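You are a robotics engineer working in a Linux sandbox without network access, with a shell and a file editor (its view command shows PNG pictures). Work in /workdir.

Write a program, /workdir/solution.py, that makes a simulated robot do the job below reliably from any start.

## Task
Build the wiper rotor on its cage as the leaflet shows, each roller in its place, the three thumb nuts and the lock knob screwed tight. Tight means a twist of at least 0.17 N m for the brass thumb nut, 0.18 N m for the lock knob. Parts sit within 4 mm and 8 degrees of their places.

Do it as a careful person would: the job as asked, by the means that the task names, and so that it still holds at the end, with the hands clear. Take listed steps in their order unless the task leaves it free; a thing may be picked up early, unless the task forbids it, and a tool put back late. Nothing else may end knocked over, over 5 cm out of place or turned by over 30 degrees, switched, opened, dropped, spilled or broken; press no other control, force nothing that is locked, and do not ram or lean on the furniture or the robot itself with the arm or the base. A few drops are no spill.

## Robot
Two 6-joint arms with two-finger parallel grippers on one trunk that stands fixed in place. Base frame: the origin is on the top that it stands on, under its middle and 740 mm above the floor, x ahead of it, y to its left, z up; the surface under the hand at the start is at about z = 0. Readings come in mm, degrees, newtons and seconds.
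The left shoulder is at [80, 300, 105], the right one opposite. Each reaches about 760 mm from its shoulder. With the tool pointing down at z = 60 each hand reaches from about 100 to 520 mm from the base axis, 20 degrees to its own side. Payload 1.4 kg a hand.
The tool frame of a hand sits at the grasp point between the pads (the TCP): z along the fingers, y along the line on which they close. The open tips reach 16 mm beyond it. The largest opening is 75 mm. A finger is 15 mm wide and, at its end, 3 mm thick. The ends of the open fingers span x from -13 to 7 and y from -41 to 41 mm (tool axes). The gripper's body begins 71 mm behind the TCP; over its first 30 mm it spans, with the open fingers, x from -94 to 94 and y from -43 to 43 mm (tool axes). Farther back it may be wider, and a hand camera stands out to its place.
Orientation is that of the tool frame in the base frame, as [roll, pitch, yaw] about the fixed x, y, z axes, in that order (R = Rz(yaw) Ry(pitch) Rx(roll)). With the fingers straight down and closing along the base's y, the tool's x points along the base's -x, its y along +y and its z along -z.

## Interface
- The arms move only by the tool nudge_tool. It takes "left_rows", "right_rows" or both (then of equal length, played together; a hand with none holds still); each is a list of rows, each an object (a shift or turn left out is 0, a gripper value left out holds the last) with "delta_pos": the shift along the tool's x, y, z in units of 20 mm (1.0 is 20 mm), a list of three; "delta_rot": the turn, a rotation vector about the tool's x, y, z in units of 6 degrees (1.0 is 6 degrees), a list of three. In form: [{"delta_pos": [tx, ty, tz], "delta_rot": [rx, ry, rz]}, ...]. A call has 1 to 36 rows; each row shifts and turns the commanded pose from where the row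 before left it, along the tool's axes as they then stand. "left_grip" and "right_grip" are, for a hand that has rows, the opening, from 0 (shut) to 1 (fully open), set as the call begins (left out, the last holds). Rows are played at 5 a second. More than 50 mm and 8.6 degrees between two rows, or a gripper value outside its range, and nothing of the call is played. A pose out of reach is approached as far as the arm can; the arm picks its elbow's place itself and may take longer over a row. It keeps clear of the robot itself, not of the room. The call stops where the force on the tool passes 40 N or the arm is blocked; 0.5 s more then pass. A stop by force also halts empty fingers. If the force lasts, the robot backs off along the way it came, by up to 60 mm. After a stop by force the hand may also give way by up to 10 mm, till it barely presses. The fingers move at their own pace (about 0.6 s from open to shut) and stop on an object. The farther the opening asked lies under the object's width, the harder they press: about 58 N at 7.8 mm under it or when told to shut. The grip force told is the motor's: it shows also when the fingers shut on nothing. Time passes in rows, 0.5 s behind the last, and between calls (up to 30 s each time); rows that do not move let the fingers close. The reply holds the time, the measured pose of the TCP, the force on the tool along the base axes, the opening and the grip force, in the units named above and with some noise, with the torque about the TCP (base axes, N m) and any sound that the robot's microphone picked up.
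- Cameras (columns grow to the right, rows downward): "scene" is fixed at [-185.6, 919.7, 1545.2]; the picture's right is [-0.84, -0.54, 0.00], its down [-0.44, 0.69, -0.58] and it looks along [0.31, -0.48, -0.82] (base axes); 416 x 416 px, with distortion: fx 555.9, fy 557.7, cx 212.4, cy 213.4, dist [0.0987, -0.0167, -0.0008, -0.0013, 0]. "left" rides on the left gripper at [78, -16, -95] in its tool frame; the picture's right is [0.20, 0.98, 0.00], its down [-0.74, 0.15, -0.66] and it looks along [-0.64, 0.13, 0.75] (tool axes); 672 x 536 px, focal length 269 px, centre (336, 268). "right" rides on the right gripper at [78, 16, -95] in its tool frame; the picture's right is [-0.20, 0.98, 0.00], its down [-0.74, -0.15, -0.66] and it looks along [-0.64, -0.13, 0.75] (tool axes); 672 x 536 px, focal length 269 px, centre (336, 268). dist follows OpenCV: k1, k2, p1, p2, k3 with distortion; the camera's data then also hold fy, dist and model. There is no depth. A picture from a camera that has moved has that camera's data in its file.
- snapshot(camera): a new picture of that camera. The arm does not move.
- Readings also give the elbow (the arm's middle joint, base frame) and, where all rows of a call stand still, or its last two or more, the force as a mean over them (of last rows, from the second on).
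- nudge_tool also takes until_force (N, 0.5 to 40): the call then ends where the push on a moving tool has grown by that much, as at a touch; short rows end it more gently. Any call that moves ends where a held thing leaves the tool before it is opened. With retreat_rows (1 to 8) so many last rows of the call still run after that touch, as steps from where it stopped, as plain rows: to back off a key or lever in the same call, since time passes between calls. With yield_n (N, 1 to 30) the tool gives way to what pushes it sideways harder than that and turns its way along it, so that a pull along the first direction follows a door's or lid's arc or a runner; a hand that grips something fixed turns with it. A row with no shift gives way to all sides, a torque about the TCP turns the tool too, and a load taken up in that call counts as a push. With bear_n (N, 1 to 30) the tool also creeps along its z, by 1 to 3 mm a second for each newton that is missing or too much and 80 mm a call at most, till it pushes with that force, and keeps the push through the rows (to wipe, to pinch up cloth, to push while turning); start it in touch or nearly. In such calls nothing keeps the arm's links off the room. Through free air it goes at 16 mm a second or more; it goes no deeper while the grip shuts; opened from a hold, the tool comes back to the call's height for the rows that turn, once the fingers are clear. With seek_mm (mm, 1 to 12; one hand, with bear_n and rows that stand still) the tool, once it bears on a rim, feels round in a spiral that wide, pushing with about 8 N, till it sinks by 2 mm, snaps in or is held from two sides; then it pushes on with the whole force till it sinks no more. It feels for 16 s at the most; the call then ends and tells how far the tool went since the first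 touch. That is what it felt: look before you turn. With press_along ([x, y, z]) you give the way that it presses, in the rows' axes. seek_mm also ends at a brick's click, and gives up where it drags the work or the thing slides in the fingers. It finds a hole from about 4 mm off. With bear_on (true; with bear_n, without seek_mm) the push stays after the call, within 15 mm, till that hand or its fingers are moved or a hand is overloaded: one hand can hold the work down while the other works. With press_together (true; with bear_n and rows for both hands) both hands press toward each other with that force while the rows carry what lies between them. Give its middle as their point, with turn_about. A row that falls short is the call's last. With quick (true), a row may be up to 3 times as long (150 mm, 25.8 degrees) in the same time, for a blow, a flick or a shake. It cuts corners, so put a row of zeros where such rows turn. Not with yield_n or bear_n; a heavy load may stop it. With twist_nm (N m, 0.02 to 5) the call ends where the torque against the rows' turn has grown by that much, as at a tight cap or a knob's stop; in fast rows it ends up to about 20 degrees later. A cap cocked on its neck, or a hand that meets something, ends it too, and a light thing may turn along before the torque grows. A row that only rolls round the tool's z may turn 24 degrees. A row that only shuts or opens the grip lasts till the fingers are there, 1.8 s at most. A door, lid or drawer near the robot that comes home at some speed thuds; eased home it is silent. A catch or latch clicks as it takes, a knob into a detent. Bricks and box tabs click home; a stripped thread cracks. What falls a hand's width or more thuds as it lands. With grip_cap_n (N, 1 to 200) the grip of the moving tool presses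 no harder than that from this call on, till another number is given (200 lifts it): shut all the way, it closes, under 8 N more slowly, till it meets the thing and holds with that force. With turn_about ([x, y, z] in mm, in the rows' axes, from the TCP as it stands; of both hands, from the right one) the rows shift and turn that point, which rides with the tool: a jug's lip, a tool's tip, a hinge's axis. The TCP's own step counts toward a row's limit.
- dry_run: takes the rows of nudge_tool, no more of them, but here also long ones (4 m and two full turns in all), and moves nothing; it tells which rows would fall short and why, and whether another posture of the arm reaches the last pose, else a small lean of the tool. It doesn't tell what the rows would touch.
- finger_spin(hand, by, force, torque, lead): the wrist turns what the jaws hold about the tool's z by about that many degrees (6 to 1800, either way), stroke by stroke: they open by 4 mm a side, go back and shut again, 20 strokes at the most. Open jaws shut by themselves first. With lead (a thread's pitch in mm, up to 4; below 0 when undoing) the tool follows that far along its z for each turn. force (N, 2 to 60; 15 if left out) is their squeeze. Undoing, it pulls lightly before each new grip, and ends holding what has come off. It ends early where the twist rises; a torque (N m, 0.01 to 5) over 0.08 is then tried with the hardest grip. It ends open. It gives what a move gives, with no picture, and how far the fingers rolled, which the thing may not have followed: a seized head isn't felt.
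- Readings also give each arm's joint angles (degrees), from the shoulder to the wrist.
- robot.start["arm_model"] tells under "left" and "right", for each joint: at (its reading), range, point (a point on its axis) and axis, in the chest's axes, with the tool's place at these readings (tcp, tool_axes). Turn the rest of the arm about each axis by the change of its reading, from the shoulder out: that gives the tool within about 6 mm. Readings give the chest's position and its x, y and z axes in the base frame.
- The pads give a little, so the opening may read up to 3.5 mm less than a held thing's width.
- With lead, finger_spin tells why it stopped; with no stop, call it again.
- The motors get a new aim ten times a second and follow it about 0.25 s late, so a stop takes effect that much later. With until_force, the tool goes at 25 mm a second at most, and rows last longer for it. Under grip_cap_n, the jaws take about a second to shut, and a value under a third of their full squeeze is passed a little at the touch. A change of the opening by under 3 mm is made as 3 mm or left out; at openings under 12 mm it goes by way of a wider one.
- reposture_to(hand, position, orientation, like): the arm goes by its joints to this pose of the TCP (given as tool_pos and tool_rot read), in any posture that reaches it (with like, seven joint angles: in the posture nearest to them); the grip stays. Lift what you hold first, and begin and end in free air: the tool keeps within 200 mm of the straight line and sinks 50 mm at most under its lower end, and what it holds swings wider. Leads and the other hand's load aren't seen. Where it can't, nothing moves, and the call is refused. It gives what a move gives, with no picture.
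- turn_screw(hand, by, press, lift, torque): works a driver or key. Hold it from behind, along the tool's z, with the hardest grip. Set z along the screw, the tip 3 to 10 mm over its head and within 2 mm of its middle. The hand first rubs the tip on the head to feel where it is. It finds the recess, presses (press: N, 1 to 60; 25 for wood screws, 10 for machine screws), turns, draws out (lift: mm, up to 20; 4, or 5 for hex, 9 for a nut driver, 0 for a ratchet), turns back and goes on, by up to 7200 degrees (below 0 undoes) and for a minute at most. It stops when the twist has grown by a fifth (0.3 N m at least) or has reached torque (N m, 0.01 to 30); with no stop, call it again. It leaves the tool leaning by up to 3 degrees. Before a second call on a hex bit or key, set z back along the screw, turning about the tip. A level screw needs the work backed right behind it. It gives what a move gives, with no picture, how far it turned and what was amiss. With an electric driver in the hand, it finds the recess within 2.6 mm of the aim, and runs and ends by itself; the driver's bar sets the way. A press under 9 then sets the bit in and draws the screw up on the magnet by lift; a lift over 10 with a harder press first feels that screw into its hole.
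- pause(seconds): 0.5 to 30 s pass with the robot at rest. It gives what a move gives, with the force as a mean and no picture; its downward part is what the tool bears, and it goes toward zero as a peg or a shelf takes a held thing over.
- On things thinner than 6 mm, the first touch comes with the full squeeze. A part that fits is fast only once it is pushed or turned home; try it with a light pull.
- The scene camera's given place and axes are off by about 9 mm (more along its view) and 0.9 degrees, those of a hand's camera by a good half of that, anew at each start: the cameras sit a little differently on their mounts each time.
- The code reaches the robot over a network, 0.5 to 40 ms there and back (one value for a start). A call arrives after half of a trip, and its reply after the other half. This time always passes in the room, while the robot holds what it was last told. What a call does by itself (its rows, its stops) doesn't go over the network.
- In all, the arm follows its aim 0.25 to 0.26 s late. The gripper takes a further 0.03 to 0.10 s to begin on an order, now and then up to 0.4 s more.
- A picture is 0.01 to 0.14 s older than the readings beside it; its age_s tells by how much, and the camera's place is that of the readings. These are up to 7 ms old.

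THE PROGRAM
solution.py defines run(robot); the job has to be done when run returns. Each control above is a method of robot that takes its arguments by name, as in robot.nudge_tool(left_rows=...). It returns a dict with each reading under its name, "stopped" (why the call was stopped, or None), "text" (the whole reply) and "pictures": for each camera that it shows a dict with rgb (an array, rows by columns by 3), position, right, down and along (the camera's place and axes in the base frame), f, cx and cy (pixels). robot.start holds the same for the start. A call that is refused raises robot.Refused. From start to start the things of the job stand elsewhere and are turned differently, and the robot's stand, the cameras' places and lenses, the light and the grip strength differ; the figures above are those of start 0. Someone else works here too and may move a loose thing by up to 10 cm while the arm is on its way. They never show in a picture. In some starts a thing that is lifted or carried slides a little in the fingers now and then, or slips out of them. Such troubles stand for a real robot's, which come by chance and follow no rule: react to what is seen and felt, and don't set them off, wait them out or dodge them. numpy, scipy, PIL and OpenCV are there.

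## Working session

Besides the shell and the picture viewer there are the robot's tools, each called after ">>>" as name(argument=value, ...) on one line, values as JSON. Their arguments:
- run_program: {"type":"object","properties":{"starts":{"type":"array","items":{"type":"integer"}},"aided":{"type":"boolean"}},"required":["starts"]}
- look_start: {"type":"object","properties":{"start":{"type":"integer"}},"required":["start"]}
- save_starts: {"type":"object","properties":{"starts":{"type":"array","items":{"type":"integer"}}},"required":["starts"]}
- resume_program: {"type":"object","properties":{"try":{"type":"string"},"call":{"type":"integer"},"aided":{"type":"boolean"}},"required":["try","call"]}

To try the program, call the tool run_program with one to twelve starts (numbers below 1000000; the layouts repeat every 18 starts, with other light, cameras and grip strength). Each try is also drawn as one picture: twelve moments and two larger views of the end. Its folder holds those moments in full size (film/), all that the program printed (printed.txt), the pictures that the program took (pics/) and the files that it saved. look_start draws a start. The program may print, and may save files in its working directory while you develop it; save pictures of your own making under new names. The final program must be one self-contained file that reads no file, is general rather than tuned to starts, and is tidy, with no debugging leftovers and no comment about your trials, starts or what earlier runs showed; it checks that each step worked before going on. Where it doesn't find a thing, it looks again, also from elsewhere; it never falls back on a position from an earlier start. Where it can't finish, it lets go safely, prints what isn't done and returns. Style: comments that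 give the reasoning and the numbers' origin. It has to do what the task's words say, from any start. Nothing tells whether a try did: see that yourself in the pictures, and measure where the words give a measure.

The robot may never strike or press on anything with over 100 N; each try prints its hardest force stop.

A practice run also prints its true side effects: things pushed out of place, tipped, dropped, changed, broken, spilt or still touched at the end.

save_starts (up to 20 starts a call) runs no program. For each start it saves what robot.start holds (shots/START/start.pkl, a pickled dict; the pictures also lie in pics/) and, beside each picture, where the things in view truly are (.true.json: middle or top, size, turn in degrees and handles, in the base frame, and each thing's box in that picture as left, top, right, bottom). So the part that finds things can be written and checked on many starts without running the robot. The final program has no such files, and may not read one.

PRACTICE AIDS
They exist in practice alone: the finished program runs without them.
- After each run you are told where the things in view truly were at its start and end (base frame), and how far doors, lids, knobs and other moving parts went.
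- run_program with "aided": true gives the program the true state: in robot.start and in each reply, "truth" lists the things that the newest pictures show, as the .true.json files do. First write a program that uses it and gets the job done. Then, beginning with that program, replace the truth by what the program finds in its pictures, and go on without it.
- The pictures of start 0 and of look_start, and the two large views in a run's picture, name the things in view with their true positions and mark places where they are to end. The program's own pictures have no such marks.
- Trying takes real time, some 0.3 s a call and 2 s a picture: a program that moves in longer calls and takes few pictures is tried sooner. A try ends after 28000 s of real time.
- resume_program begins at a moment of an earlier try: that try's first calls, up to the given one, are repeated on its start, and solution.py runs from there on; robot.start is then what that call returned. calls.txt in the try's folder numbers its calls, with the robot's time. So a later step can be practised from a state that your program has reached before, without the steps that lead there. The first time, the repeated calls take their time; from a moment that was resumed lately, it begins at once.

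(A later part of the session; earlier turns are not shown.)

```bash
cd /workdir && cat src/a_head.py src/b_arm.py src/c_see.py
```

```text
"""Builds the wiper rotor on its cage.

All lengths are in mm and all angles in degrees.  The "world" frame is that of
the jig: its origin lies on the table under the middle of the cage, x points to
the green dot and z up.  Poses are 4 x 4 matrices.
"""
import itertools
import math
import re

import cv2
import numpy as np
from scipy import ndimage
from scipy.spatial import ConvexHull, cKDTree


class Failed(Exception):
    """A step did not work; the text says which."""


class Blocked(Failed):
    """A move was given up before it began."""


class Lost(Failed):
    """A search of the whole table was in vain."""


# ---------------------------------------------------------------- geometry

X, Y, Z = np.eye(3)


def unit(v):
    return v / (np.linalg.norm(v, axis=-1, keepdims=True) + 1e-12)


def rmat(rotation_vector):
    return cv2.Rodrigues(np.radians(np.asarray(rotation_vector, float)))[0]


def rvec(matrix):
    return np.degrees(cv2.Rodrigues(np.ascontiguousarray(matrix[:3, :3]))[0].ravel())


def pose(at=(0, 0, 0), turn=None):
    T = np.eye(4)
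    T[:3, 3] = at
    if turn is not None:
        T[:3, :3] = turn
    return T


def inv(T):
    return pose(-T[:3, :3].T @ T[:3, 3], T[:3, :3].T)


def apply(T, points):
    return np.asarray(points, float) @ T[:3, :3].T + T[:3, 3]


def shifted(T, by):
    return pose(T[:3, 3] + by, T[:3, :3])


def twisted(T, twist, about=None):
    """T turned by twist[3:] about a point (its own origin if none is given), then shifted by twist[:3]."""
    about = T[:3, 3] if about is None else about
    R = rmat(twist[3:])
    return pose(about + R @ (T[:3, 3] - about) + twist[:3], R @ T[:3, :3])


def between(A, B):
    """The twist that takes pose A to pose B."""
    return np.r_[B[:3, 3] - A[:3, 3], rvec(B[:3, :3] @ A[:3, :3].T)]


def angle(a, b):
    return math.degrees(math.acos(np.clip(unit(a) @ unit(b), -1, 1)))


def from_line(points, a, b):
    """How far each point is from the straight piece between a and b."""
    share = np.clip((points - a) @ (b - a) / ((b - a) @ (b - a)), 0, 1)
    return np.linalg.norm(points - a - share[:, None] * (b - a), axis=1)


def heading(v):
    return math.degrees(math.atan2(v[1], v[0]))


def wrap(a, period=360):
    return (a + period / 2) % period - period / 2


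def polar(radius, bearing, z=0.0):
    return np.array([radius * math.cos(math.radians(bearing)), radius * math.sin(math.radians(bearing)), z])


def tool_turn(bearing, pitch, roll=0.0):
    """Fingers down, then leant by pitch so that they point toward the bearing; the camera hangs behind."""
    return rmat(Z * bearing) @ rmat(-Y * pitch) @ rmat(Z * roll) @ np.diag([-1.0, 1.0, -1.0])


# ---------------------------------------------------------------- the arms

# Joint ranges and link lengths are those of robot.start["arm_model"].  Of its seven readings the
# third is a dummy that stays at 0; it is left out here.
LOW = np.array([-148.0, -88, 2, -88, 2, -118])
HIGH = np.array([173.0, 118, 175, 88, 178, 118])
UPPER_ARM, FOREARM, WRIST = 264.0, np.array([245.0, 0, 60]), 74.0
HAND = np.array([166.3, 0, -44])  # wrist centre to TCP, along and across the last axis
TO_TOOL = rmat(Y * 90)
PARKED = np.array([-60.0, -5, 80, 85, 90, 0])  # swung outward, with the hand well above the table

# Where an arm truly is differs from its readings by: the place of its foot (6 numbers), a zero
# error of each joint (6), a sag of each joint under gravity (6, degrees per N m) and the place
# of its camera on the hand (6).  These are fitted to pictures, from the following means and spreads.
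FOOT, ZERO, SAG, MOUNT = slice(0, 6), slice(6, 12), slice(12, 18), slice(18, 24)
ERROR_MEAN = np.r_[np.zeros(12), 0, 0.03, 0.06, 0.4, 1.0, 0.5, np.zeros(6)]
ERROR_SPREAD = np.array([60, 60, 8, 0.7, 0.7, 4, 0.01, 2.5, 2.5, 2.5, 2.5, 2.5,
                         0.01, 0.02, 0.03, 0.1, 0.3, 0.5, 4, 4, 4, 0.5, 0.5, 0.5])


class Arm:
    """The geometry of one arm: as the robot reckons it (base frame) and as it truly is (world frame)."""

    def __init__(self, side, mount):
        self.side = side  # 1 left, -1 right
        self.shoulder = np.array([60, 300.0 * side, 105])
        self.told_mount = mount
        self.errors = ERROR_MEAN.copy()
        self.placement = np.eye(4)  # base frame to world, roughly; the FOOT errors refine it
        self.parked = self.chain(PARKED)[0]

    def chain(self, q):
        """The joints' places, their axes and the tool's pose, in the base frame."""
        s = self.side
        R1 = rmat(Z * -s * q[0])
        R2 = R1 @ rmat(Y * q[1])
        R3 = R1 @ rmat(Y * (q[1] + q[2] - 90))
        R4 = R1 @ rmat(Y * (q[1] + q[2] + q[3] - 90))
        R5 = R4 @ rmat(Z * s * (q[4] - 90))
        R6 = R5 @ rmat(X * -s * q[5])
        places = np.cumsum([self.shoulder, 20 * R1[:, 0], UPPER_ARM * R2[:, 2], R3 @ FOREARM,
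                            WRIST * R4[:, 0], np.zeros(3)], axis=0)
        axes = np.array([-s * Z, R1[:, 1], R1[:, 1], R1[:, 1], s * R4[:, 2], -s * R5[:, 0]])
        return places, axes, pose(places[5] + R6 @ HAND, R6 @ TO_TOOL)

    def read_pose(self, q):
        return self.chain(q)[2]

    def read_joints(self, T):
        """The joint angles for a tool pose in the base frame (elbow up), or None where it is too far."""
        R6 = T[:3, :3] @ TO_TOOL.T
        w = T[:3, 3] - R6 @ HAND - self.shoulder
        swing = heading(w)
        M = rmat(Z * -swing) @ R6
        dip = math.atan2(-M[2, 0], M[0, 0])
        out = math.hypot(w[0], w[1]) - 20 - WRIST * math.cos(dip)
        up = w[2] + WRIST * math.sin(dip)
        a, b, c = UPPER_ARM, np.linalg.norm(FOREARM), math.hypot(out, up)
        if not abs(a - b) < c < a + b:
            return None
        q2 = 90 - math.degrees(math.atan2(up, out) + math.acos((a * a + c * c - b * b) / (2 * a * c)))
        q3 = 180 - math.degrees(math.acos((a * a + b * b - c * c) / (2 * a * b)) - math.atan2(FOREARM[2], FOREARM[0]))
        s = self.side
        return np.array([-s * swing, q2, q3, math.degrees(dip) - q2 - q3 + 90,
                         90 + s * math.degrees(math.asin(np.clip(M[1, 0], -1, 1))),
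                         -s * math.degrees(math.atan2(-M[1, 2], M[1, 1]))])

    def gravity(self, q):
        """The torque of gravity on each joint, N m.  The masses are rough; the SAG numbers scale them."""
        p, axes, T = self.chain(q)
        middles = np.array([(p[1] + p[2]) / 2, (p[2] + p[3]) / 2, (p[3] + p[4]) / 2, p[4], apply(T, [-40, 0, -90])])
        weights = 9.81e-3 * np.array([1.2, 1.0, 0.45, 0.4, 0.7])
        levers = np.array([weights[first:] @ (middles[first:] - p[j]) for j, first in enumerate((0, 0, 1, 2, 3, 4))])
        return axes[:, 1] * levers[:, 0] - axes[:, 0] * levers[:, 1]

    def foot(self, errors=None):
        e = self.errors if errors is None else errors
        return twisted(self.placement, e[FOOT], apply(self.placement, self.shoulder))

    def true_joints(self, q, errors=None):
        e = self.errors if errors is None else errors
        return q + e[ZERO] + e[SAG] * self.gravity(q)

    def tool(self, q, errors=None):
        """Where the tool truly is, in the world, when the joints read q."""
        return self.foot(errors) @ self.read_pose(self.true_joints(q, errors))

    def mount(self, errors=None):
        return twisted(self.told_mount, (self.errors if errors is None else errors)[MOUNT])

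    def camera(self, q, errors=None):
        return self.tool(q, errors) @ self.mount(errors)

    def solve(self, T, margin=2.0):
        """The readings at which the tool truly has the world pose T; None if that is too near a limit."""
        wanted = self.read_joints(inv(self.foot()) @ T)
        if wanted is None:
            return None
        q = wanted - self.errors[ZERO]
        for _ in range(2):
            q = q + wanted - self.true_joints(q)
        # Below 32 degrees the elbow is so straight that small steps of the tool need large ones of it.
        return q if room(q) >= margin and q[2] > 32 else None


def room(q):
    """How far the joints are from their nearest limit."""
    return min((q - LOW).min(), (HIGH - q).min())


# ---------------------------------------------------------------- shapes and their edges in pictures


def circle(radius, z, at=(0, 0), count=None):
    """Points on a level circle, each with its tangent (rows of six numbers)."""
    count = count or int(np.clip(radius * 2, 8, 48))
    a = (np.arange(count) + 0.5) * 2 * np.pi / count
    return np.c_[at[0] + radius * np.cos(a), at[1] + radius * np.sin(a), np.full(count, z), -np.sin(a), np.cos(a), 0 * a]


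def segment(a, b, count):
    a, b = np.asarray(a, float), np.asarray(b, float)
    t = (np.arange(count)[:, None] + 1) / (count + 1)
    return np.c_[a + t * (b - a), np.tile(unit(b - a), (count, 1))]


def polygon(corners, z, spacing):
    corners = np.c_[corners, np.full(len(corners), z)]
    return np.vstack([segment(a, b, max(2, int(np.linalg.norm(b - a) / spacing)))
                      for a, b in zip(corners, np.roll(corners, -1, axis=0))])


def drum(radius, bottom, top, bore=0.0, at=(0, 0)):
    return [at[0], at[1], radius, bottom, top, bore]


class Shape:
    """A body made of upright cylinders ("drums"), with further edges and cylinders that only hide things."""

    def __init__(self, drums=(), edges=(), fillers=()):
        self.drums = np.reshape(drums, (-1, 6)).astype(float)
        self.solids = np.reshape(list(drums) + list(fillers), (-1, 6)).astype(float)
        edges = list(edges)
        for x, y, radius, bottom, top, bore in self.drums:
            edges += [circle(r, z, (x, y)) for r in (radius, bore) if r for z in (bottom, top)]
        self.edges = np.vstack(edges)

    def outline(self, eye):
        """The fixed edges and the two flanks of each drum as seen from the eye (own frame)."""
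        rows = [self.edges]
        for x, y, radius, bottom, top, _ in self.drums:
            away = math.hypot(eye[0] - x, eye[1] - y)
            if away > radius and top - bottom > 5:
                facing, half = heading(eye - [x, y, 0]), math.degrees(math.acos(radius / away))
                for bearing in (facing - half, facing + half):
                    foot = polar(radius, bearing) + [x, y, 0]
                    rows.append(segment(foot + Z * bottom, foot + Z * top, int(np.clip((top - bottom) / 3, 3, 16))))
        return np.vstack(rows)

    def hides(self, points, eye):
        """Whether the body lies between each point and the eye.  It is shrunk a little, to spare its own edges."""
        x, y, radius, bottom, top, bore = self.solids.T
        ray = (eye - points)[:, :, None] + 1e-9
        ox, oy = points[:, 0:1] - x, points[:, 1:2] - y
        a = ray[:, 0] ** 2 + ray[:, 1] ** 2
        b = ox * ray[:, 0] + oy * ray[:, 1]
        c = ox ** 2 + oy ** 2
        root = np.sqrt(np.maximum(b * b - a * (c - (radius - 0.3) ** 2), 0))
        low, high = (bottom + 0.3 - points[:, 2:3]) / ray[:, 2], (top - 0.3 - points[:, 2:3]) / ray[:, 2]
        enter = np.maximum(np.maximum((-b - root) / a, np.minimum(low, high)), 0)
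        leave = np.minimum(np.minimum((-b + root) / a, np.maximum(low, high)), 1)
        through_bore = np.maximum((a * enter + 2 * b) * enter, (a * leave + 2 * b) * leave) + c < (bore + 0.3) ** 2
        return ((leave > enter) & ~(through_bore & (bore > 0))).any(axis=1)


class Thing:
    def __init__(self, kind, shape, T):
        self.kind, self.shape, self.T = kind, shape, T

    @property
    def at(self):
        return self.T[:3, 3]

    def ball(self):
        """The middle and the radius of a ball that holds all of it."""
        solids = self.shape.solids
        middle = (solids[:, 3].min() + solids[:, 4].max()) / 2
        return apply(self.T, Z * middle), math.hypot((np.hypot(*solids[:, :2].T) + solids[:, 2]).max(), solids[:, 4].max() - middle)

    def hides(self, points, eye):
        back = inv(self.T)
        return self.shape.hides(apply(back, points), apply(back, eye))


# The mat covers most of each picture.  Each picture is scaled so that the mat takes this colour, which
# takes out the camera's gain and colour cast.
MAT_COLOUR = np.array([83, 118, 100], np.float32)
# The ranges of redness, blueness and lightness (see View) that each material showed under many lights.
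COLOURS = {"mat": [(-0.48, -0.22), (-0.28, -0.04), (-0.9, 0.5)],
           "white": [(-0.14, 0.1), (-0.17, 0.1), (0.05, 9)],
           "steel": [(-0.14, 0.1), (-0.14, 0.1), (-0.45, 9)],
           "black": [(-0.2, 0.1), (-0.13, 0.1), (-9, 0.1)],
           "brown": [(0.1, 0.55), (-0.5, -0.1), (-9, 0.15)],
           "tan": [(0.02, 0.22), (-0.42, -0.14), (-0.1, 9)],
           "brass": [(-0.3, 0.4), (-9, -0.42), (-9, 9)],
           "blue": [(-9, -0.12), (0.12, 9), (-9, 9)],
           "grey": [(-0.17, 0.17), (-0.2, 0.2), (-9, 9)],
           "red dot": [(0.6, 9), (-0.3, 0.3), (-9, 9)],
           "yellow dot": [(0.05, 0.45), (-9, -0.55), (0.05, 9)]}


class View:
    """One picture of a hand's camera, with the readings at which it was taken."""

    def __init__(self, arm, q, gap, picture):
        self.arm, self.q, self.gap = arm, q, gap
        rgb = np.asarray(picture["rgb"], np.float32)
        # Many views are kept at a time, so they are packed: grey levels in 64ths, and one bit for each colour.
        self.fine = (64 * rgb).astype(np.int16)
        self.colours = np.zeros(rgb.shape[:2], np.uint16)
        self.size = np.array(rgb.shape[1::-1])
        self.f = picture["f"]
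        self.centre = np.array([picture["cx"], picture["cy"]]) - 0.5
        smooth = cv2.GaussianBlur(rgb, (0, 0), 0.7) + 4
        few = smooth[::3, ::3].reshape(-1, 3)
        green = few[(few[:, 1] > 1.2 * few[:, 0]) & (few[:, 1] > 1.03 * few[:, 2]) & (few[:, 1] > 40)]
        self.mat = np.median(green, axis=0) if len(green) > 300 else MAT_COLOUR
        logs = np.log(smooth * (MAT_COLOUR / self.mat))
        # Redness and blueness are log ratios to green and so do not change in a shadow; lightness is 0 for the mat.
        red, blue, light = logs[..., 0] - logs[..., 1], logs[..., 2] - logs[..., 1], logs[..., 1] - math.log(MAT_COLOUR[1])
        for bit, (colour, ranges) in enumerate(COLOURS.items()):
            mask = np.all([(low < value) & (value < high) for value, (low, high) in zip((red, blue, light), ranges)], axis=0)
            if colour in ("tan", "brass"):
                # A face that is overexposed turns pale yellow.
                mask |= (rgb[..., 0] > 245) & (blue < -0.1)
            self.colours[mask] += 1 << bit
        self.update()

    def coloured(self, colour):
        return (self.colours >> list(COLOURS).index(colour) & 1).astype(np.uint8)

    def update(self, slack=np.zeros(6)):
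        """Takes the camera's pose from the arm's present calibration; slack is what this one picture adds."""
        self.slack = slack
        self.T = twisted(self.arm.camera(self.q), slack)
        self.open = np.ones(self.colours.shape, np.uint8)
        for corners in gripper_outline(self.gap) + [box((14, -94), (-64, 64), (-66, -125))]:
            pixels, _ = self.project(apply(self.tool, corners))
            cv2.fillConvexPoly(self.open, cv2.convexHull(np.round(pixels).astype(np.int32)), 0)
        self.open = cv2.erode(self.open, np.ones((5, 5), np.uint8), borderValue=0)

    @property
    def eye(self):
        return self.T[:3, 3]

    @property
    def tool(self):
        return self.T @ inv(self.arm.mount())

    def project(self, points):
        local = (points - self.eye) @ self.T[:3, :3]
        return local[..., :2] / np.maximum(local[..., 2:], 5) * self.f + self.centre, local[..., 2]

    def rays(self, pixels):
        flat = (np.asarray(pixels, float) - self.centre) / self.f
        return np.concatenate([flat, np.ones(flat.shape[:-1] + (1,))], axis=-1) @ self.T[:3, :3].T

    def on_level(self, pixels, z):
        """Where the pixels' rays meet the height z; rays that do not go down end far away."""
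        rays = self.rays(pixels)
        return self.eye + rays * (z - self.eye[2]) / np.minimum(rays[..., 2:], -1e-3)

    def shows(self, points):
        pixels, depth = self.project(points)
        return ((pixels > 3) & (pixels < self.size - 4)).all(axis=-1) & (depth > 20)

    def locate(self, points):
        """The pixel (row, column) of each point, and whether it is in the picture and clear of the gripper."""
        pixels, depth = self.project(points)
        column, row = np.moveaxis(np.clip(np.round(pixels), 0, self.size - 1).astype(int), -1, 0)
        return (row, column), (self.open[row, column] > 0) & (depth > 20)


class Match:
    """The edges of a thing, each paired with the nearest strong edge of a picture within reach (pixels)."""

    def __init__(self, view, thing, reach, others=(), masked=True):
        rows = thing.shape.outline(apply(inv(thing.T), view.eye))
        points, tangents = apply(thing.T, rows[:, :3]), rows[:, 3:] @ thing.T[:3, :3].T
        # What is in or at the camera's own hand is not "masked": the outline of the fingers does not hide it.
        keep = np.flatnonzero(view.locate(points)[1] if masked else view.shows(points))
        for other in [thing] + [o for o in others if o is not thing and in_the_way(o, thing, view.eye)]:
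            keep = keep[~other.hides(points[keep], view.eye)]
        points, tangents = points[keep], tangents[keep]
        pixels, depth = view.project(points)
        along = unit(view.project(points + 0.1 * tangents)[0] - pixels)
        across = along[:, ::-1] * [1, -1]
        self.points, self.pixels, self.reach = points, pixels, reach
        self.offset, self.strength = self.search(view, pixels, along, across, reach)
        # How the edge moves across itself in the picture when its point moves in the world.
        flat = (pixels - view.centre) / view.f
        local = np.c_[across, -(across * flat).sum(axis=1)] * (view.f / depth)[:, None]
        self.gradient = local @ view.T[:3, :3].T
        self.outward = np.sign((across * (pixels - view.project(thing.ball()[0])[0])).sum(axis=1))

    @staticmethod
    def search(view, pixels, along, across, reach):
        if not len(pixels):
            return np.zeros(0), np.zeros(0)
        steps = np.arange(-reach - 1, reach + 1.01, 0.5)
        profile = 0
        for aside in (-0.7, 0, 0.7):
            grid = ((pixels + aside * along)[:, None] + steps[:, None] * across[:, None]).astype(np.float32)
            profile = profile + cv2.remap(view.fine, grid[..., 0], grid[..., 1], cv2.INTER_CUBIC,
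                                          borderMode=cv2.BORDER_REPLICATE) / np.float32(3 * 64)
        # Grey levels tell how plain an edge is.  But a lens blurs light, not grey levels (gamma 2.2), which moves
        # the steepest point to the dark side; shading on round parts moves it back.  A power of 1.7 suits both.
        contrast, slope = (np.linalg.norm(p[:, 2:] - p[:, :-2], axis=2) for p in (profile, np.maximum(profile, 0) ** 1.7))
        contrast = contrast[:, 1:-1] * (MAT_COLOUR[1] / view.mat[1])
        before, here, after, steps = slope[:, :-2], slope[:, 1:-1], slope[:, 2:], steps[2:-2]
        # A contrast of 40 grey levels a pixel is a plain edge; a stronger one farther off is no better.
        score = (here >= before) * (here >= after) * np.minimum(contrast, 40) * np.exp(-0.5 * (steps / (0.6 * reach)) ** 2)
        best = np.arange(len(pixels)), score.argmax(axis=1)
        a, b, c = before[best], here[best], after[best]
        offset = steps[best[1]] + np.clip(0.25 * (a - c) / np.minimum(a - 2 * b + c, -1e-6), -0.5, 0.5)
        return offset, np.where((score[best] > 0) & (contrast[best] > 7), np.minimum(contrast[best] / 30, 1), 0)

    def weights(self):
        """Far pairs count less (Cauchy).  Neighbouring pairs share their errors, so all count as 25 at most."""
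        noise = max(0.4, self.reach / 5)
        w = self.strength / (1 + (self.offset / (1.2 * noise)) ** 2)
        return w * min(1, 25 / (w.sum() + 1e-9)) / noise ** 2

    def rows(self, about):
        """The change of each edge's place for a twist of the thing about a point."""
        return np.c_[self.gradient, np.radians(np.cross(self.points - about, self.gradient))]

    def agreement(self, within=1.0):
        """How many of the edges that should show do show where they should (weak ones count less)."""
        return float((np.minimum(2 * self.strength, 1) * (abs(self.offset) < within)).sum())


def in_the_way(other, thing, eye):
    """A quick test whether the other thing could hide some of this one."""
    (a, size_a), (b, size_b) = other.ball(), thing.ball()
    wide = [math.degrees(math.asin(min(1, size / np.linalg.norm(at - eye)))) for at, size in ((a, size_a), (b, size_b))]
    return angle(a - eye, b - eye) < sum(wide)


class Equations:
    """Weighted least squares, gathered term by term."""

    def __init__(self, count):
        self.H, self.g = np.zeros((count, count)), np.zeros(count)

    def add(self, index, rows, wanted, weights):
        weighted = rows.T * weights
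        self.H[np.ix_(index, index)] += weighted @ rows
        self.g[index] += weighted @ wanted

    def add_edges(self, index, rows, match):
        """Blur and shading swell or shrink a thing's whole outline by 0.3 pixels or so; that is left free."""
        weights = match.weights()
        self.add(index, rows, match.offset, weights)
        swell = weights * match.outward
        self.add(index, (swell @ rows)[None], np.array([swell @ match.offset]), -1 / (weights.sum() + 0.3 ** -2))

    def expect(self, index, wanted, spread):
        self.add(index, np.eye(len(index)), wanted, 1 / np.asarray(spread, float) ** 2)

    def solve(self):
        return np.linalg.solve(self.H, self.g)


def share_of(matches, within):
    """The share of the edges that agree with the pictures.  A few may do so by chance, so fewer than 25 count as 25."""
    return sum(match.agreement(within) for match in matches) / max(sum(len(match.offset) for match in matches), 25)


def fit(part, starts, views, spread, others, axes=np.eye(3), masked=True, reaches=(4, 3, 2, 2)):
    """Fits a part to its edges in the views.  Returns the share of them that then agree, and the part as fitted.

    The spread (a twist, in the given axes) says how far it may be from where it is thought to be.  Round parts
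    have many edges side by side, and a fit can catch on the wrong ones; so it is begun from the four most
    promising of the poses in "starts".
    """
    index, to_axes = np.arange(6), np.kron(np.eye(2), axes.T)

    def promise(T):
        return share_of([Match(view, part.kind.at(T), 3, others, masked) for view in views[:3]], 2)

    def refined(T):
        for reach in reaches:
            equations = Equations(6)
            equations.add(index, to_axes, to_axes @ between(T, part.T), np.asarray(spread, float) ** -2)
            matches = [Match(view, part.kind.at(T), reach, others, masked) for view in views]
            for match in matches:
                equations.add_edges(index, match.rows(T[:3, 3]), match)
            T = twisted(T, equations.solve())
        return share_of(matches, 1), part.kind.at(T)

    return max(map(refined, sorted(starts, key=promise, reverse=True)[:4]), key=lambda pair: pair[0])


def grid(radius, spacing):
    """The points of a square grid that lie within a circle."""
    steps = np.arange(-(radius // spacing), radius // spacing + 1) * spacing
    return [(a, b) for a in steps for b in steps if math.hypot(a, b) <= radius + 0.1]


def around(T, radius, spacing):
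    return [shifted(T, [x, y, 0]) for x, y in grid(radius, spacing)]
```

```bash
cd /workdir && cat src/d_models.py src/f_calib.py src/g_survey.py
```

```text
# ---------------------------------------------------------------- what the gripper, the jig and the parts look like

# All sizes that the task does not give were measured in the hand cameras' pictures.


def box(x, y, z):
    return np.array([[a, b, c] for a in x for b in y for c in z], float)


def finger_shape(sign):
    """Three straight pieces of one finger's outline, in the tool frame with y counted from its pad."""
    ends = np.array([[(6.76, 2.95, 11.4), (6.56, 6.6, -8.4)], [(6.65, 8.8, -16), (7.55, 19.85, -45)],
                     [(-11.5, -0.2, 7), (-52.7, 2.2, -37.8)]]) * [1, sign, 1]
    return Shape(edges=[segment(a, b, 12) for a, b in ends], fillers=[drum(0.5, -71, -70)])


FINGER_TIP = np.vstack([box((7, -4), (0, 2.6), (16,)), box((7, -30), (0, 7.5), (-12,))])
FINGER_ROOT = np.vstack([FINGER_TIP[4:], box((9, -74), (3, 26), (-57, -82)), box((-90,), (3, 26), (-62, -82))])
CARRIAGE = box((12, -94), (-46, 46), (-68, -96))


def gripper_outline(gap):
    """The gripper as convex pieces, each given by its corners."""
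    return [(piece + Y * gap / 2) * [1, sign, 1] for piece in (FINGER_TIP, FINGER_ROOT) for sign in (1, -1)] + [CARRIAGE]


def faces(corners):
    """The planes that bound a convex body: rows of a normal and an offset."""
    return np.unique(np.round(ConvexHull(corners).equations, 4), axis=0)


class Gripper:
    """A gripper as something that hides things.  It counts 1 mm bigger, since its own edges are not wanted."""

    def __init__(self, T, gap):
        self.T, self.pieces = T, [faces(corners) - [0, 0, 0, 1] for corners in gripper_outline(gap)]

    def ball(self):
        return apply(self.T, [-30, 0, -50]), 100

    def hides(self, points, eye):
        back, hidden = inv(self.T), np.zeros(len(points), bool)
        for planes in self.pieces:
            a, b = (apply(back, p) @ planes[:, :3].T + planes[:, 3] for p in (points, eye))
            crossing = a / (a - b + 1e-9)
            hidden |= np.where(a > b, crossing, 0).max(axis=1) < np.where(a < b, crossing, 1).min(axis=1)
        return hidden


# The jig, measured in pictures from many sides.  Its rods are named by the dots at their feet.
RODS = {"green": polar(40, 0), "red": polar(40, 120), "yellow": polar(40, -120)}
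DOTS = {"green": np.array([62.8, 0.8, 10]), "red": np.array([-30.75, 55, 10]), "yellow": np.array([-30.8, -53.2, 10])}
CAGE_TOP, SPIDER_SEAT, ROD_SHOULDER, ROD_TOP = 18.0, 156.8, 157.5, 175.0
ROD_DRUMS = [d for at in RODS.values() for d in (drum(4, CAGE_TOP, ROD_SHOULDER, at=at), drum(3, ROD_SHOULDER, ROD_TOP, at=at))]
PLATE_EDGES = [polygon([(-79.8, -84.9), (74.4, -84.9), (74.4, 84.9), (-79.8, 84.9)], 10, 7),
               polygon([(-77.4, -42.8), (-66.1, -42.8), (-66.1, 42.8), (-77.4, 42.8)], 10, 5),
               circle(49.9, CAGE_TOP), circle(28.9, CAGE_TOP)] + [circle(9, 10, at) for at in DOTS.values()]
PLATE_FILLERS = [drum(49.9, 10, CAGE_TOP, 28.9)] + [drum(9, 10, 19, at=polar(52, b)) for b in (60, 180, 300)]
PLATE = Thing("jig", Shape(edges=PLATE_EDGES, fillers=PLATE_FILLERS + ROD_DRUMS), np.eye(4))
ROD_TIPS = Thing("jig", Shape([drum(r, bottom, top, at=at) for at in RODS.values()
                               for r, bottom, top in ((4, 120, ROD_SHOULDER), (3, ROD_SHOULDER, ROD_TOP))]), np.eye(4))
JIG = Thing("jig", Shape(ROD_DRUMS, PLATE_EDGES, PLATE_FILLERS), np.eye(4))


def hexagon(radius, z):
    return polygon([polar(radius, b)[:2] for b in range(0, 360, 60)], z, 1.7)


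def spider_shape():
    edges, fillers = [hexagon(6.35, 60.5)], [drum(5.5, 41.6, 60.5)]
    edges += [segment(polar(6.35, b, 41.6), polar(6.35, b, 60.5), 4) for b in range(0, 360, 60)]
    for b in (0, 120, 240):
        one_arm = [circle(3.25, 6, (40, 0), 10)]
        for z in (0, 6):
            one_arm += [segment(polar(16.5, 60 * side, z), [41, 10.05 * side, z], 8) for side in (1, -1)]
            one_arm += [np.roll(circle(10.1, z, (40, 0), 20), 5, axis=0)[:10]]
        edges.append(np.vstack(one_arm) @ np.kron(np.eye(2), rmat(Z * b)).T)
        fillers += [drum(10.1, 0, 6, 3.25, polar(40, b))] + [drum(13.6 - r / 10, 0, 6, at=polar(r, b)) for r in (5, 11, 17, 22, 26)]
    return Shape([drum(9, 6, 28.2), drum(6.75, 28.2, 41.6), drum(2.9, 60.5, 72.2)], edges, fillers)


class Kind:
    """A sort of part.  Its frame has its origin in the middle of its underside, as it is to be mounted.

    Its colour shows best at the height "face".  It is gripped across "width": when upright with the fingertips
    down at the height "reach" or, if need be, up to "spare" higher; when lying at its "waist".  It looks the same
    after a turn by "period" about its axis (0: after any turn), and "either_way" if it may also be upside down.
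    After a fall its axis has one of the "tilts", and it settles into such a tilt by itself from "catch" degrees
    off (by its centre of weight).
    """

    def __init__(self, name, count, colour, shape, face, width, reach, spare, waist, tilts, catch, period=0, either_way=False):
        self.name, self.count, self.colour, self.shape, self.face = name, count, colour, shape, face
        self.width, self.reach, self.spare, self.waist, self.tilts, self.catch = width, reach, spare, waist, tilts, catch
        self.period, self.either_way = period, either_way
        solids = shape.solids
        self.height = solids[:, 4].max()
        self.radius = (np.hypot(solids[:, 0], solids[:, 1]) + solids[:, 2]).max()
        self.size = max(self.radius, min(self.height, 45))

    def at(self, T):
        return Part(self, self.shape, T)

    def resting(self, spot, turn):
        """The part, so turned, with its waist over the spot and its lowest point as high as the spot."""
        part = self.at(pose(spot - turn @ Z * self.waist, turn))
        return self.at(shifted(part.T, Z * (spot[2] - part.heights()[0])))


class Part(Thing):
    @property
    def tilt(self):
        tilt = angle(self.T[:3, 2], Z)
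        return min(tilt, 180 - tilt) if self.kind.either_way else tilt

    @property
    def upright(self):
        return self.tilt < 25

    @property
    def middle(self):
        return apply(self.T, Z * self.kind.waist)

    def heights(self):
        """How high its lowest and its highest point are."""
        x, y, radius, bottom, top, _ = self.shape.solids.T
        ends = np.array([apply(self.T, np.c_[x, y, z])[:, 2] for z in (bottom, top)])
        rim = radius * math.sin(math.radians(self.tilt))
        return (ends - rim).min(), (ends + rim).max()


def roller(name, colour, height):
    return Kind(name + " roller", 4, colour, Shape([drum(10, 0, height, 4.5)]), face=height, width=20,
                reach=max(4, height - 24), spare=min(height - 11, 17), waist=height / 2, tilts=(0, 90), catch=11, either_way=True)


LONG, MEDIUM, SHORT = roller("long", "white", 42), roller("medium", "brown", 32), roller("short", "black", 22)
RING = Kind("guide ring", 1, "tan", Shape([drum(50, 0, 8, 30)], [circle(4.7, 8, at, 12) for at in RODS.values()]),
            face=8, width=20, reach=3, spare=0, waist=4, tilts=(0,), catch=11, period=120, either_way=True)
SPIDER = Kind("drive spider", 1, "steel", spider_shape(),
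              face=6, width=18, reach=10, spare=10, waist=20, tilts=(0, 110), catch=36, period=120)
NUT = Kind("thumb nut", 3, "brass", Shape([drum(11, 4.5, 13.8, 3.3), drum(6.5, 0, 4.5, 3.3)]),
           face=13.8, width=22, reach=3.5, spare=4.5, waist=9, tilts=(0, 45, 90, 180), catch=16)
DISC = Kind("spreader disc", 1, "steel", Shape([drum(28.2, 0, 2.2), drum(11.6, 4, 13, 7.2)], [], [drum(11.6, 0, 4, 7.2)]),
            face=2.2, width=23, reach=4.5, spare=2.5, waist=1, tilts=(0, 180), catch=66)
COUPLING = Kind("hex coupling", 1, "blue", Shape([drum(14.1, 0, 20.2)], [hexagon(6.7, 20.2)]),
                face=20.2, width=24.2, reach=4, spare=9, waist=10, tilts=(0, 90), catch=16, period=60, either_way=True)
KNOB = Kind("lock knob", 1, "black", Shape([drum(15.1, 5, 13.2), drum(8, 0, 5)], [circle(13.1, 15.8)], [drum(13.1, 13.2, 15.8)]),
            face=13.2, width=30, reach=3.5, spare=4.5, waist=9, tilts=(0, 90, 180), catch=11)
KINDS = [LONG, MEDIUM, SHORT, RING, SPIDER, NUT, DISC, COUPLING, KNOB]


# ---------------------------------------------------------------- calibration

# What a calibrated arm still misses in a single picture (mm and degrees).
SLACK = np.array([0.4, 0.4, 0.4, 0.08, 0.08, 0.08])


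def blobs(mask, least):
    count, _, stats, middles = cv2.connectedComponentsWithStats(mask)
    return [middles[i] for i in range(1, count) if stats[i, cv2.CC_STAT_AREA] >= least]


def find_dots(view):
    """The pixels of the red and the yellow dot and the jig's pose that they give, or None.

    Brown rollers, brass nuts and the leaflet's drawings have like colours, so a pair counts only at about
    the right distance and with the grey plate round both dots.
    """
    reds, yellows, grey = blobs(view.coloured("red dot"), 8), blobs(view.coloured("yellow dot"), 8), view.coloured("grey")
    apart = DOTS["red"] - DOTS["yellow"]
    plate = np.vstack([circle(14, 10, DOTS[name])[:, :3] for name in ("red", "yellow")]
                      + [polygon([(0, -72), (55, -72), (55, 72), (0, 72)], 10, 10)[:, :3]])
    best, found = 0.7, None
    for pair in ([red, yellow] for red in reds for yellow in yellows):
        a, b = view.on_level(pair, 10)
        scale = np.linalg.norm(a - b) / np.linalg.norm(apart)
        if not 0.8 < scale < 1.25:
            continue
        turn = rmat(Z * (heading(a - b) - heading(apart)))
        T = pose((a + b) / 2 - turn @ (DOTS["red"] + DOTS["yellow"]) / 2 * [scale, scale, 1], turn)
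        pixel, _ = view.locate(apply(T, plate * [scale, scale, 1]))
        score = grey[pixel].mean()
        if score > best:
            best, found = score, (np.array(pair), T)
    return found


def error_rows(function, errors):
    """The twist of a pose for a unit change of each of the arm's errors."""
    here = function(errors)
    return np.array([between(here, function(errors + step)) for step in 0.01 * np.eye(len(errors))]).T / 0.01


def calibrate_on_dots(arm, sightings):
    """The first, rough fit of the arm's errors: to the middles of two dots in each picture."""
    dots = np.array([DOTS["red"], DOTS["yellow"]])
    index = np.arange(len(arm.errors))
    for noise in (20, 10, 5, 3, 2, 1.5, 1.5):
        equations = Equations(len(index))
        equations.expect(index, ERROR_MEAN - arm.errors, ERROR_SPREAD)
        for view, pixels in sightings:
            def seen(errors):
                view.T = arm.camera(view.q, errors)
                return view.project(dots)[0].ravel()
            rows = np.array([seen(arm.errors + step) - seen(arm.errors) for step in 0.01 * np.eye(len(index))]).T / 0.01
            missed = pixels.ravel() - seen(arm.errors)
            equations.add(index, rows, missed, 1 / (noise ** 2 + missed ** 2))
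        arm.errors = arm.errors + equations.solve()


def fingers_in(view):
    """The two fingers as things, where the calibration puts them."""
    return [Thing("finger", finger_shape(sign), view.tool @ pose(Y * sign * view.gap / 2)) for sign in (1, -1)]


def calibrate_on_edges(arm, views, finger_views, jig, reaches):
    """Fits the arm's errors, along with each picture's slack, to the edges of the jig and of the fingers."""
    own = np.arange(len(arm.errors))
    slack_index = len(own) + np.arange(6 * len(views)).reshape(-1, 6)
    chains = [error_rows(lambda e: arm.camera(view.q, e), arm.errors) for view in views]
    for reach in reaches:
        equations = Equations(len(own) + slack_index.size)
        equations.expect(own, ERROR_MEAN - arm.errors, ERROR_SPREAD)
        for view, chain, index in zip(views, chains, slack_index):
            view.update(view.slack)
            equations.expect(index, -view.slack, SLACK)
            match = Match(view, jig, reach)
            rows = -match.rows(view.eye)
            equations.add(np.r_[own, index], np.c_[rows @ chain, rows], match.offset, match.weights())
        for view in finger_views:
            to_world = np.kron(np.eye(2), view.tool[:3, :3])
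            for finger in fingers_in(view):
                match = Match(view, finger, 2 * reach, masked=False)
                equations.add(own[MOUNT], -match.rows(view.eye) @ to_world, match.offset, match.weights())
        step = equations.solve()
        arm.errors = arm.errors + step[own]
        for view, index in zip(views, slack_index):
            view.slack = view.slack + step[index]
    for view in views:
        view.update(view.slack)


# ---------------------------------------------------------------- the first look round

# The camera looks straight down from about 420 mm; the first joint then sweeps it over the table.
SURVEY_POSTURE = np.array([0.0, -3, 82, 86, 50, 90])
SURVEY_SWINGS = np.arange(-125, 44, 28)


def sweep(swings):
    return [SURVEY_POSTURE + [swing, 0, 0, 0, 0, 0] for swing in swings]


def raise_hand(hand):
    """Straight up from the start, where the fingers may hang between the rods; the tool leans as reach demands."""
    T = hand.goal
    hand.line(pose([T[0, 3], T[1, 3], 240], tool_turn(0, 22)))


def first_obstacles(hand, other):
    """Before the table is known, all of it counts as high as the rods, and its far side as a wall (the leaflet)."""
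    x, y = np.mgrid[-200:700:12, -900:900:12].reshape(2, -1)
    lid = np.c_[x, y, np.full(x.size, ROD_TOP)][np.hypot(x - 60, abs(y) - 300) > 190]
    y, z = np.mgrid[-900:900:12, 180:400:12].reshape(2, -1)
    wall = np.c_[np.full(y.size, 600), y, z]
    # The first joints' zero errors of a few degrees turn each arm's idea of the base frame, so the trunk counts thicker.
    others = [trunk_points(22), apply(inv(other.arm.foot()), arm_points(other.arm, other.q, other.gap))]
    return Obstacles([apply(hand.arm.foot(), points) for points in [lid, wall] + others])


def trunk_points(extra=0.0):
    """The trunk in the base frame: a pole that leans back, on a round foot."""
    foot, pole = (surface(Thing("trunk", Shape([drum(radius + extra, 0, top)]), np.eye(4)), 8) for radius, top in ((48, 35), (26, 700)))
    return np.vstack([foot, pole + pole[:, 2:] * (TRUNK_LEAN - Z)])


# The thin plate that the left arm stands on, in the base frame.
FOOT_PLATE = np.mgrid[24:97:6, 201:400:6, 1:2].reshape(3, -1).T


def arm_points(arm, q, gap):
    """Points all over an arm and its hand, in the world."""
    middles, radii = limb_balls(arm, q)
    skin = unit(box((-1, 0, 1), (-1, 0, 1), (-1, 0, 1)))
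    corners = np.vstack(gripper_outline(gap) + [apply(arm.told_mount, CAMERA_BOX)])
    gripper = ((corners[:, None] + corners[None, ::3]) / 2).reshape(-1, 3)
    return np.vstack([(middles[:, None] + radii[:, None, None] * skin).reshape(-1, 3), apply(arm.tool(q), gripper)])


def pictures_from(hand, postures, obstacles, opening):
    """Pictures from those of the postures that the hand can get to."""
    views = []
    for q in postures:
        try:
            hand.travel(q, obstacles, opening)
        except Blocked:
            continue
        views.append(hand.look())
    return views


def jig_postures(hand, obstacles, count):
    """Postures from which the jig shows above the fingers, as unlike each other as can be, in a short round."""
    chance = np.random.default_rng(1)
    middle, found = apply(inv(hand.arm.foot()), Z * 10), []
    for q in chance.uniform([-30, -25, 40, 25, 45, -105], [66, 50, 130, 85, 135, 105], (30000, 6)):
        jig = apply(inv(hand.arm.read_pose(q) @ hand.arm.told_mount), middle)
        if (150 < jig[2] and np.linalg.norm(jig) < 400 and abs(jig[0]) < 0.7 * jig[2] and -0.65 < jig[1] / jig[2] < -0.2
                and obstacles.clearance(hand.arm, q, 75) > 35):
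            found.append(q)
        if len(found) == 80:
            break
    chosen = [hand.q]
    for _ in range(min(count, len(found))):
        chosen.append(max(found, key=lambda q: min(span(q, c) for c in chosen)))
    postures = [chosen.pop(0)]
    while chosen:
        postures.append(chosen.pop(int(np.argmin([span(postures[-1], q) for q in chosen]))))
    return postures[1:]


def place_arm(arm, views):
    """Puts the arm roughly into the jig's frame, by the dots in the views."""
    sightings = [(view, dots) for view in views for dots in [find_dots(view)] if dots]
    places = np.array([T[:2, 3] for _, (_, T) in sightings])
    apart = np.linalg.norm(places[:, None] - places, axis=2)
    best = np.minimum(apart, 80).sum(axis=1).argmin()
    T = sightings[best][1][1]
    arm.placement = inv(pose([T[0, 3], T[1, 3], 0], T[:3, :3])) @ arm.placement
    calibrate_on_dots(arm, [(view, pixels) for (view, (pixels, _)), far in zip(sightings, apart[best]) if far < 80])
    for view in views:
        view.update()


def look_round(hand, other):
    """Surveys the table with shut fingers, which hide least, then calibrates the arm on close views of the jig."""
    views = []
    for swings in (SURVEY_SWINGS, SURVEY_SWINGS[:1:-1] - 14, SURVEY_SWINGS + 7):
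        views += pictures_from(hand, sweep(swings), first_obstacles(hand, other), 0)
        if not any(map(find_dots, views)):
            continue
        place_arm(hand.arm, views)
        obstacles = first_obstacles(hand, other)
        close = pictures_from(hand, jig_postures(hand, obstacles, 8), obstacles, 75)
        views += close
        hand.travel(PARKED, obstacles)
        place_arm(hand.arm, views)
        calibrate_on_edges(hand.arm, views, [], PLATE, (6, 5, 4, 3))
        calibrate_on_edges(hand.arm, views, close, JIG, (4, 3, 3, 2, 2))
        # A sound calibration puts four in five of the jig's edges within a pixel of where they show.
        if share_of([Match(view, JIG, 2) for view in close], 1) > 0.6:
            return views
    raise Failed(f"the {hand.name} arm could not be calibrated on the jig")
```

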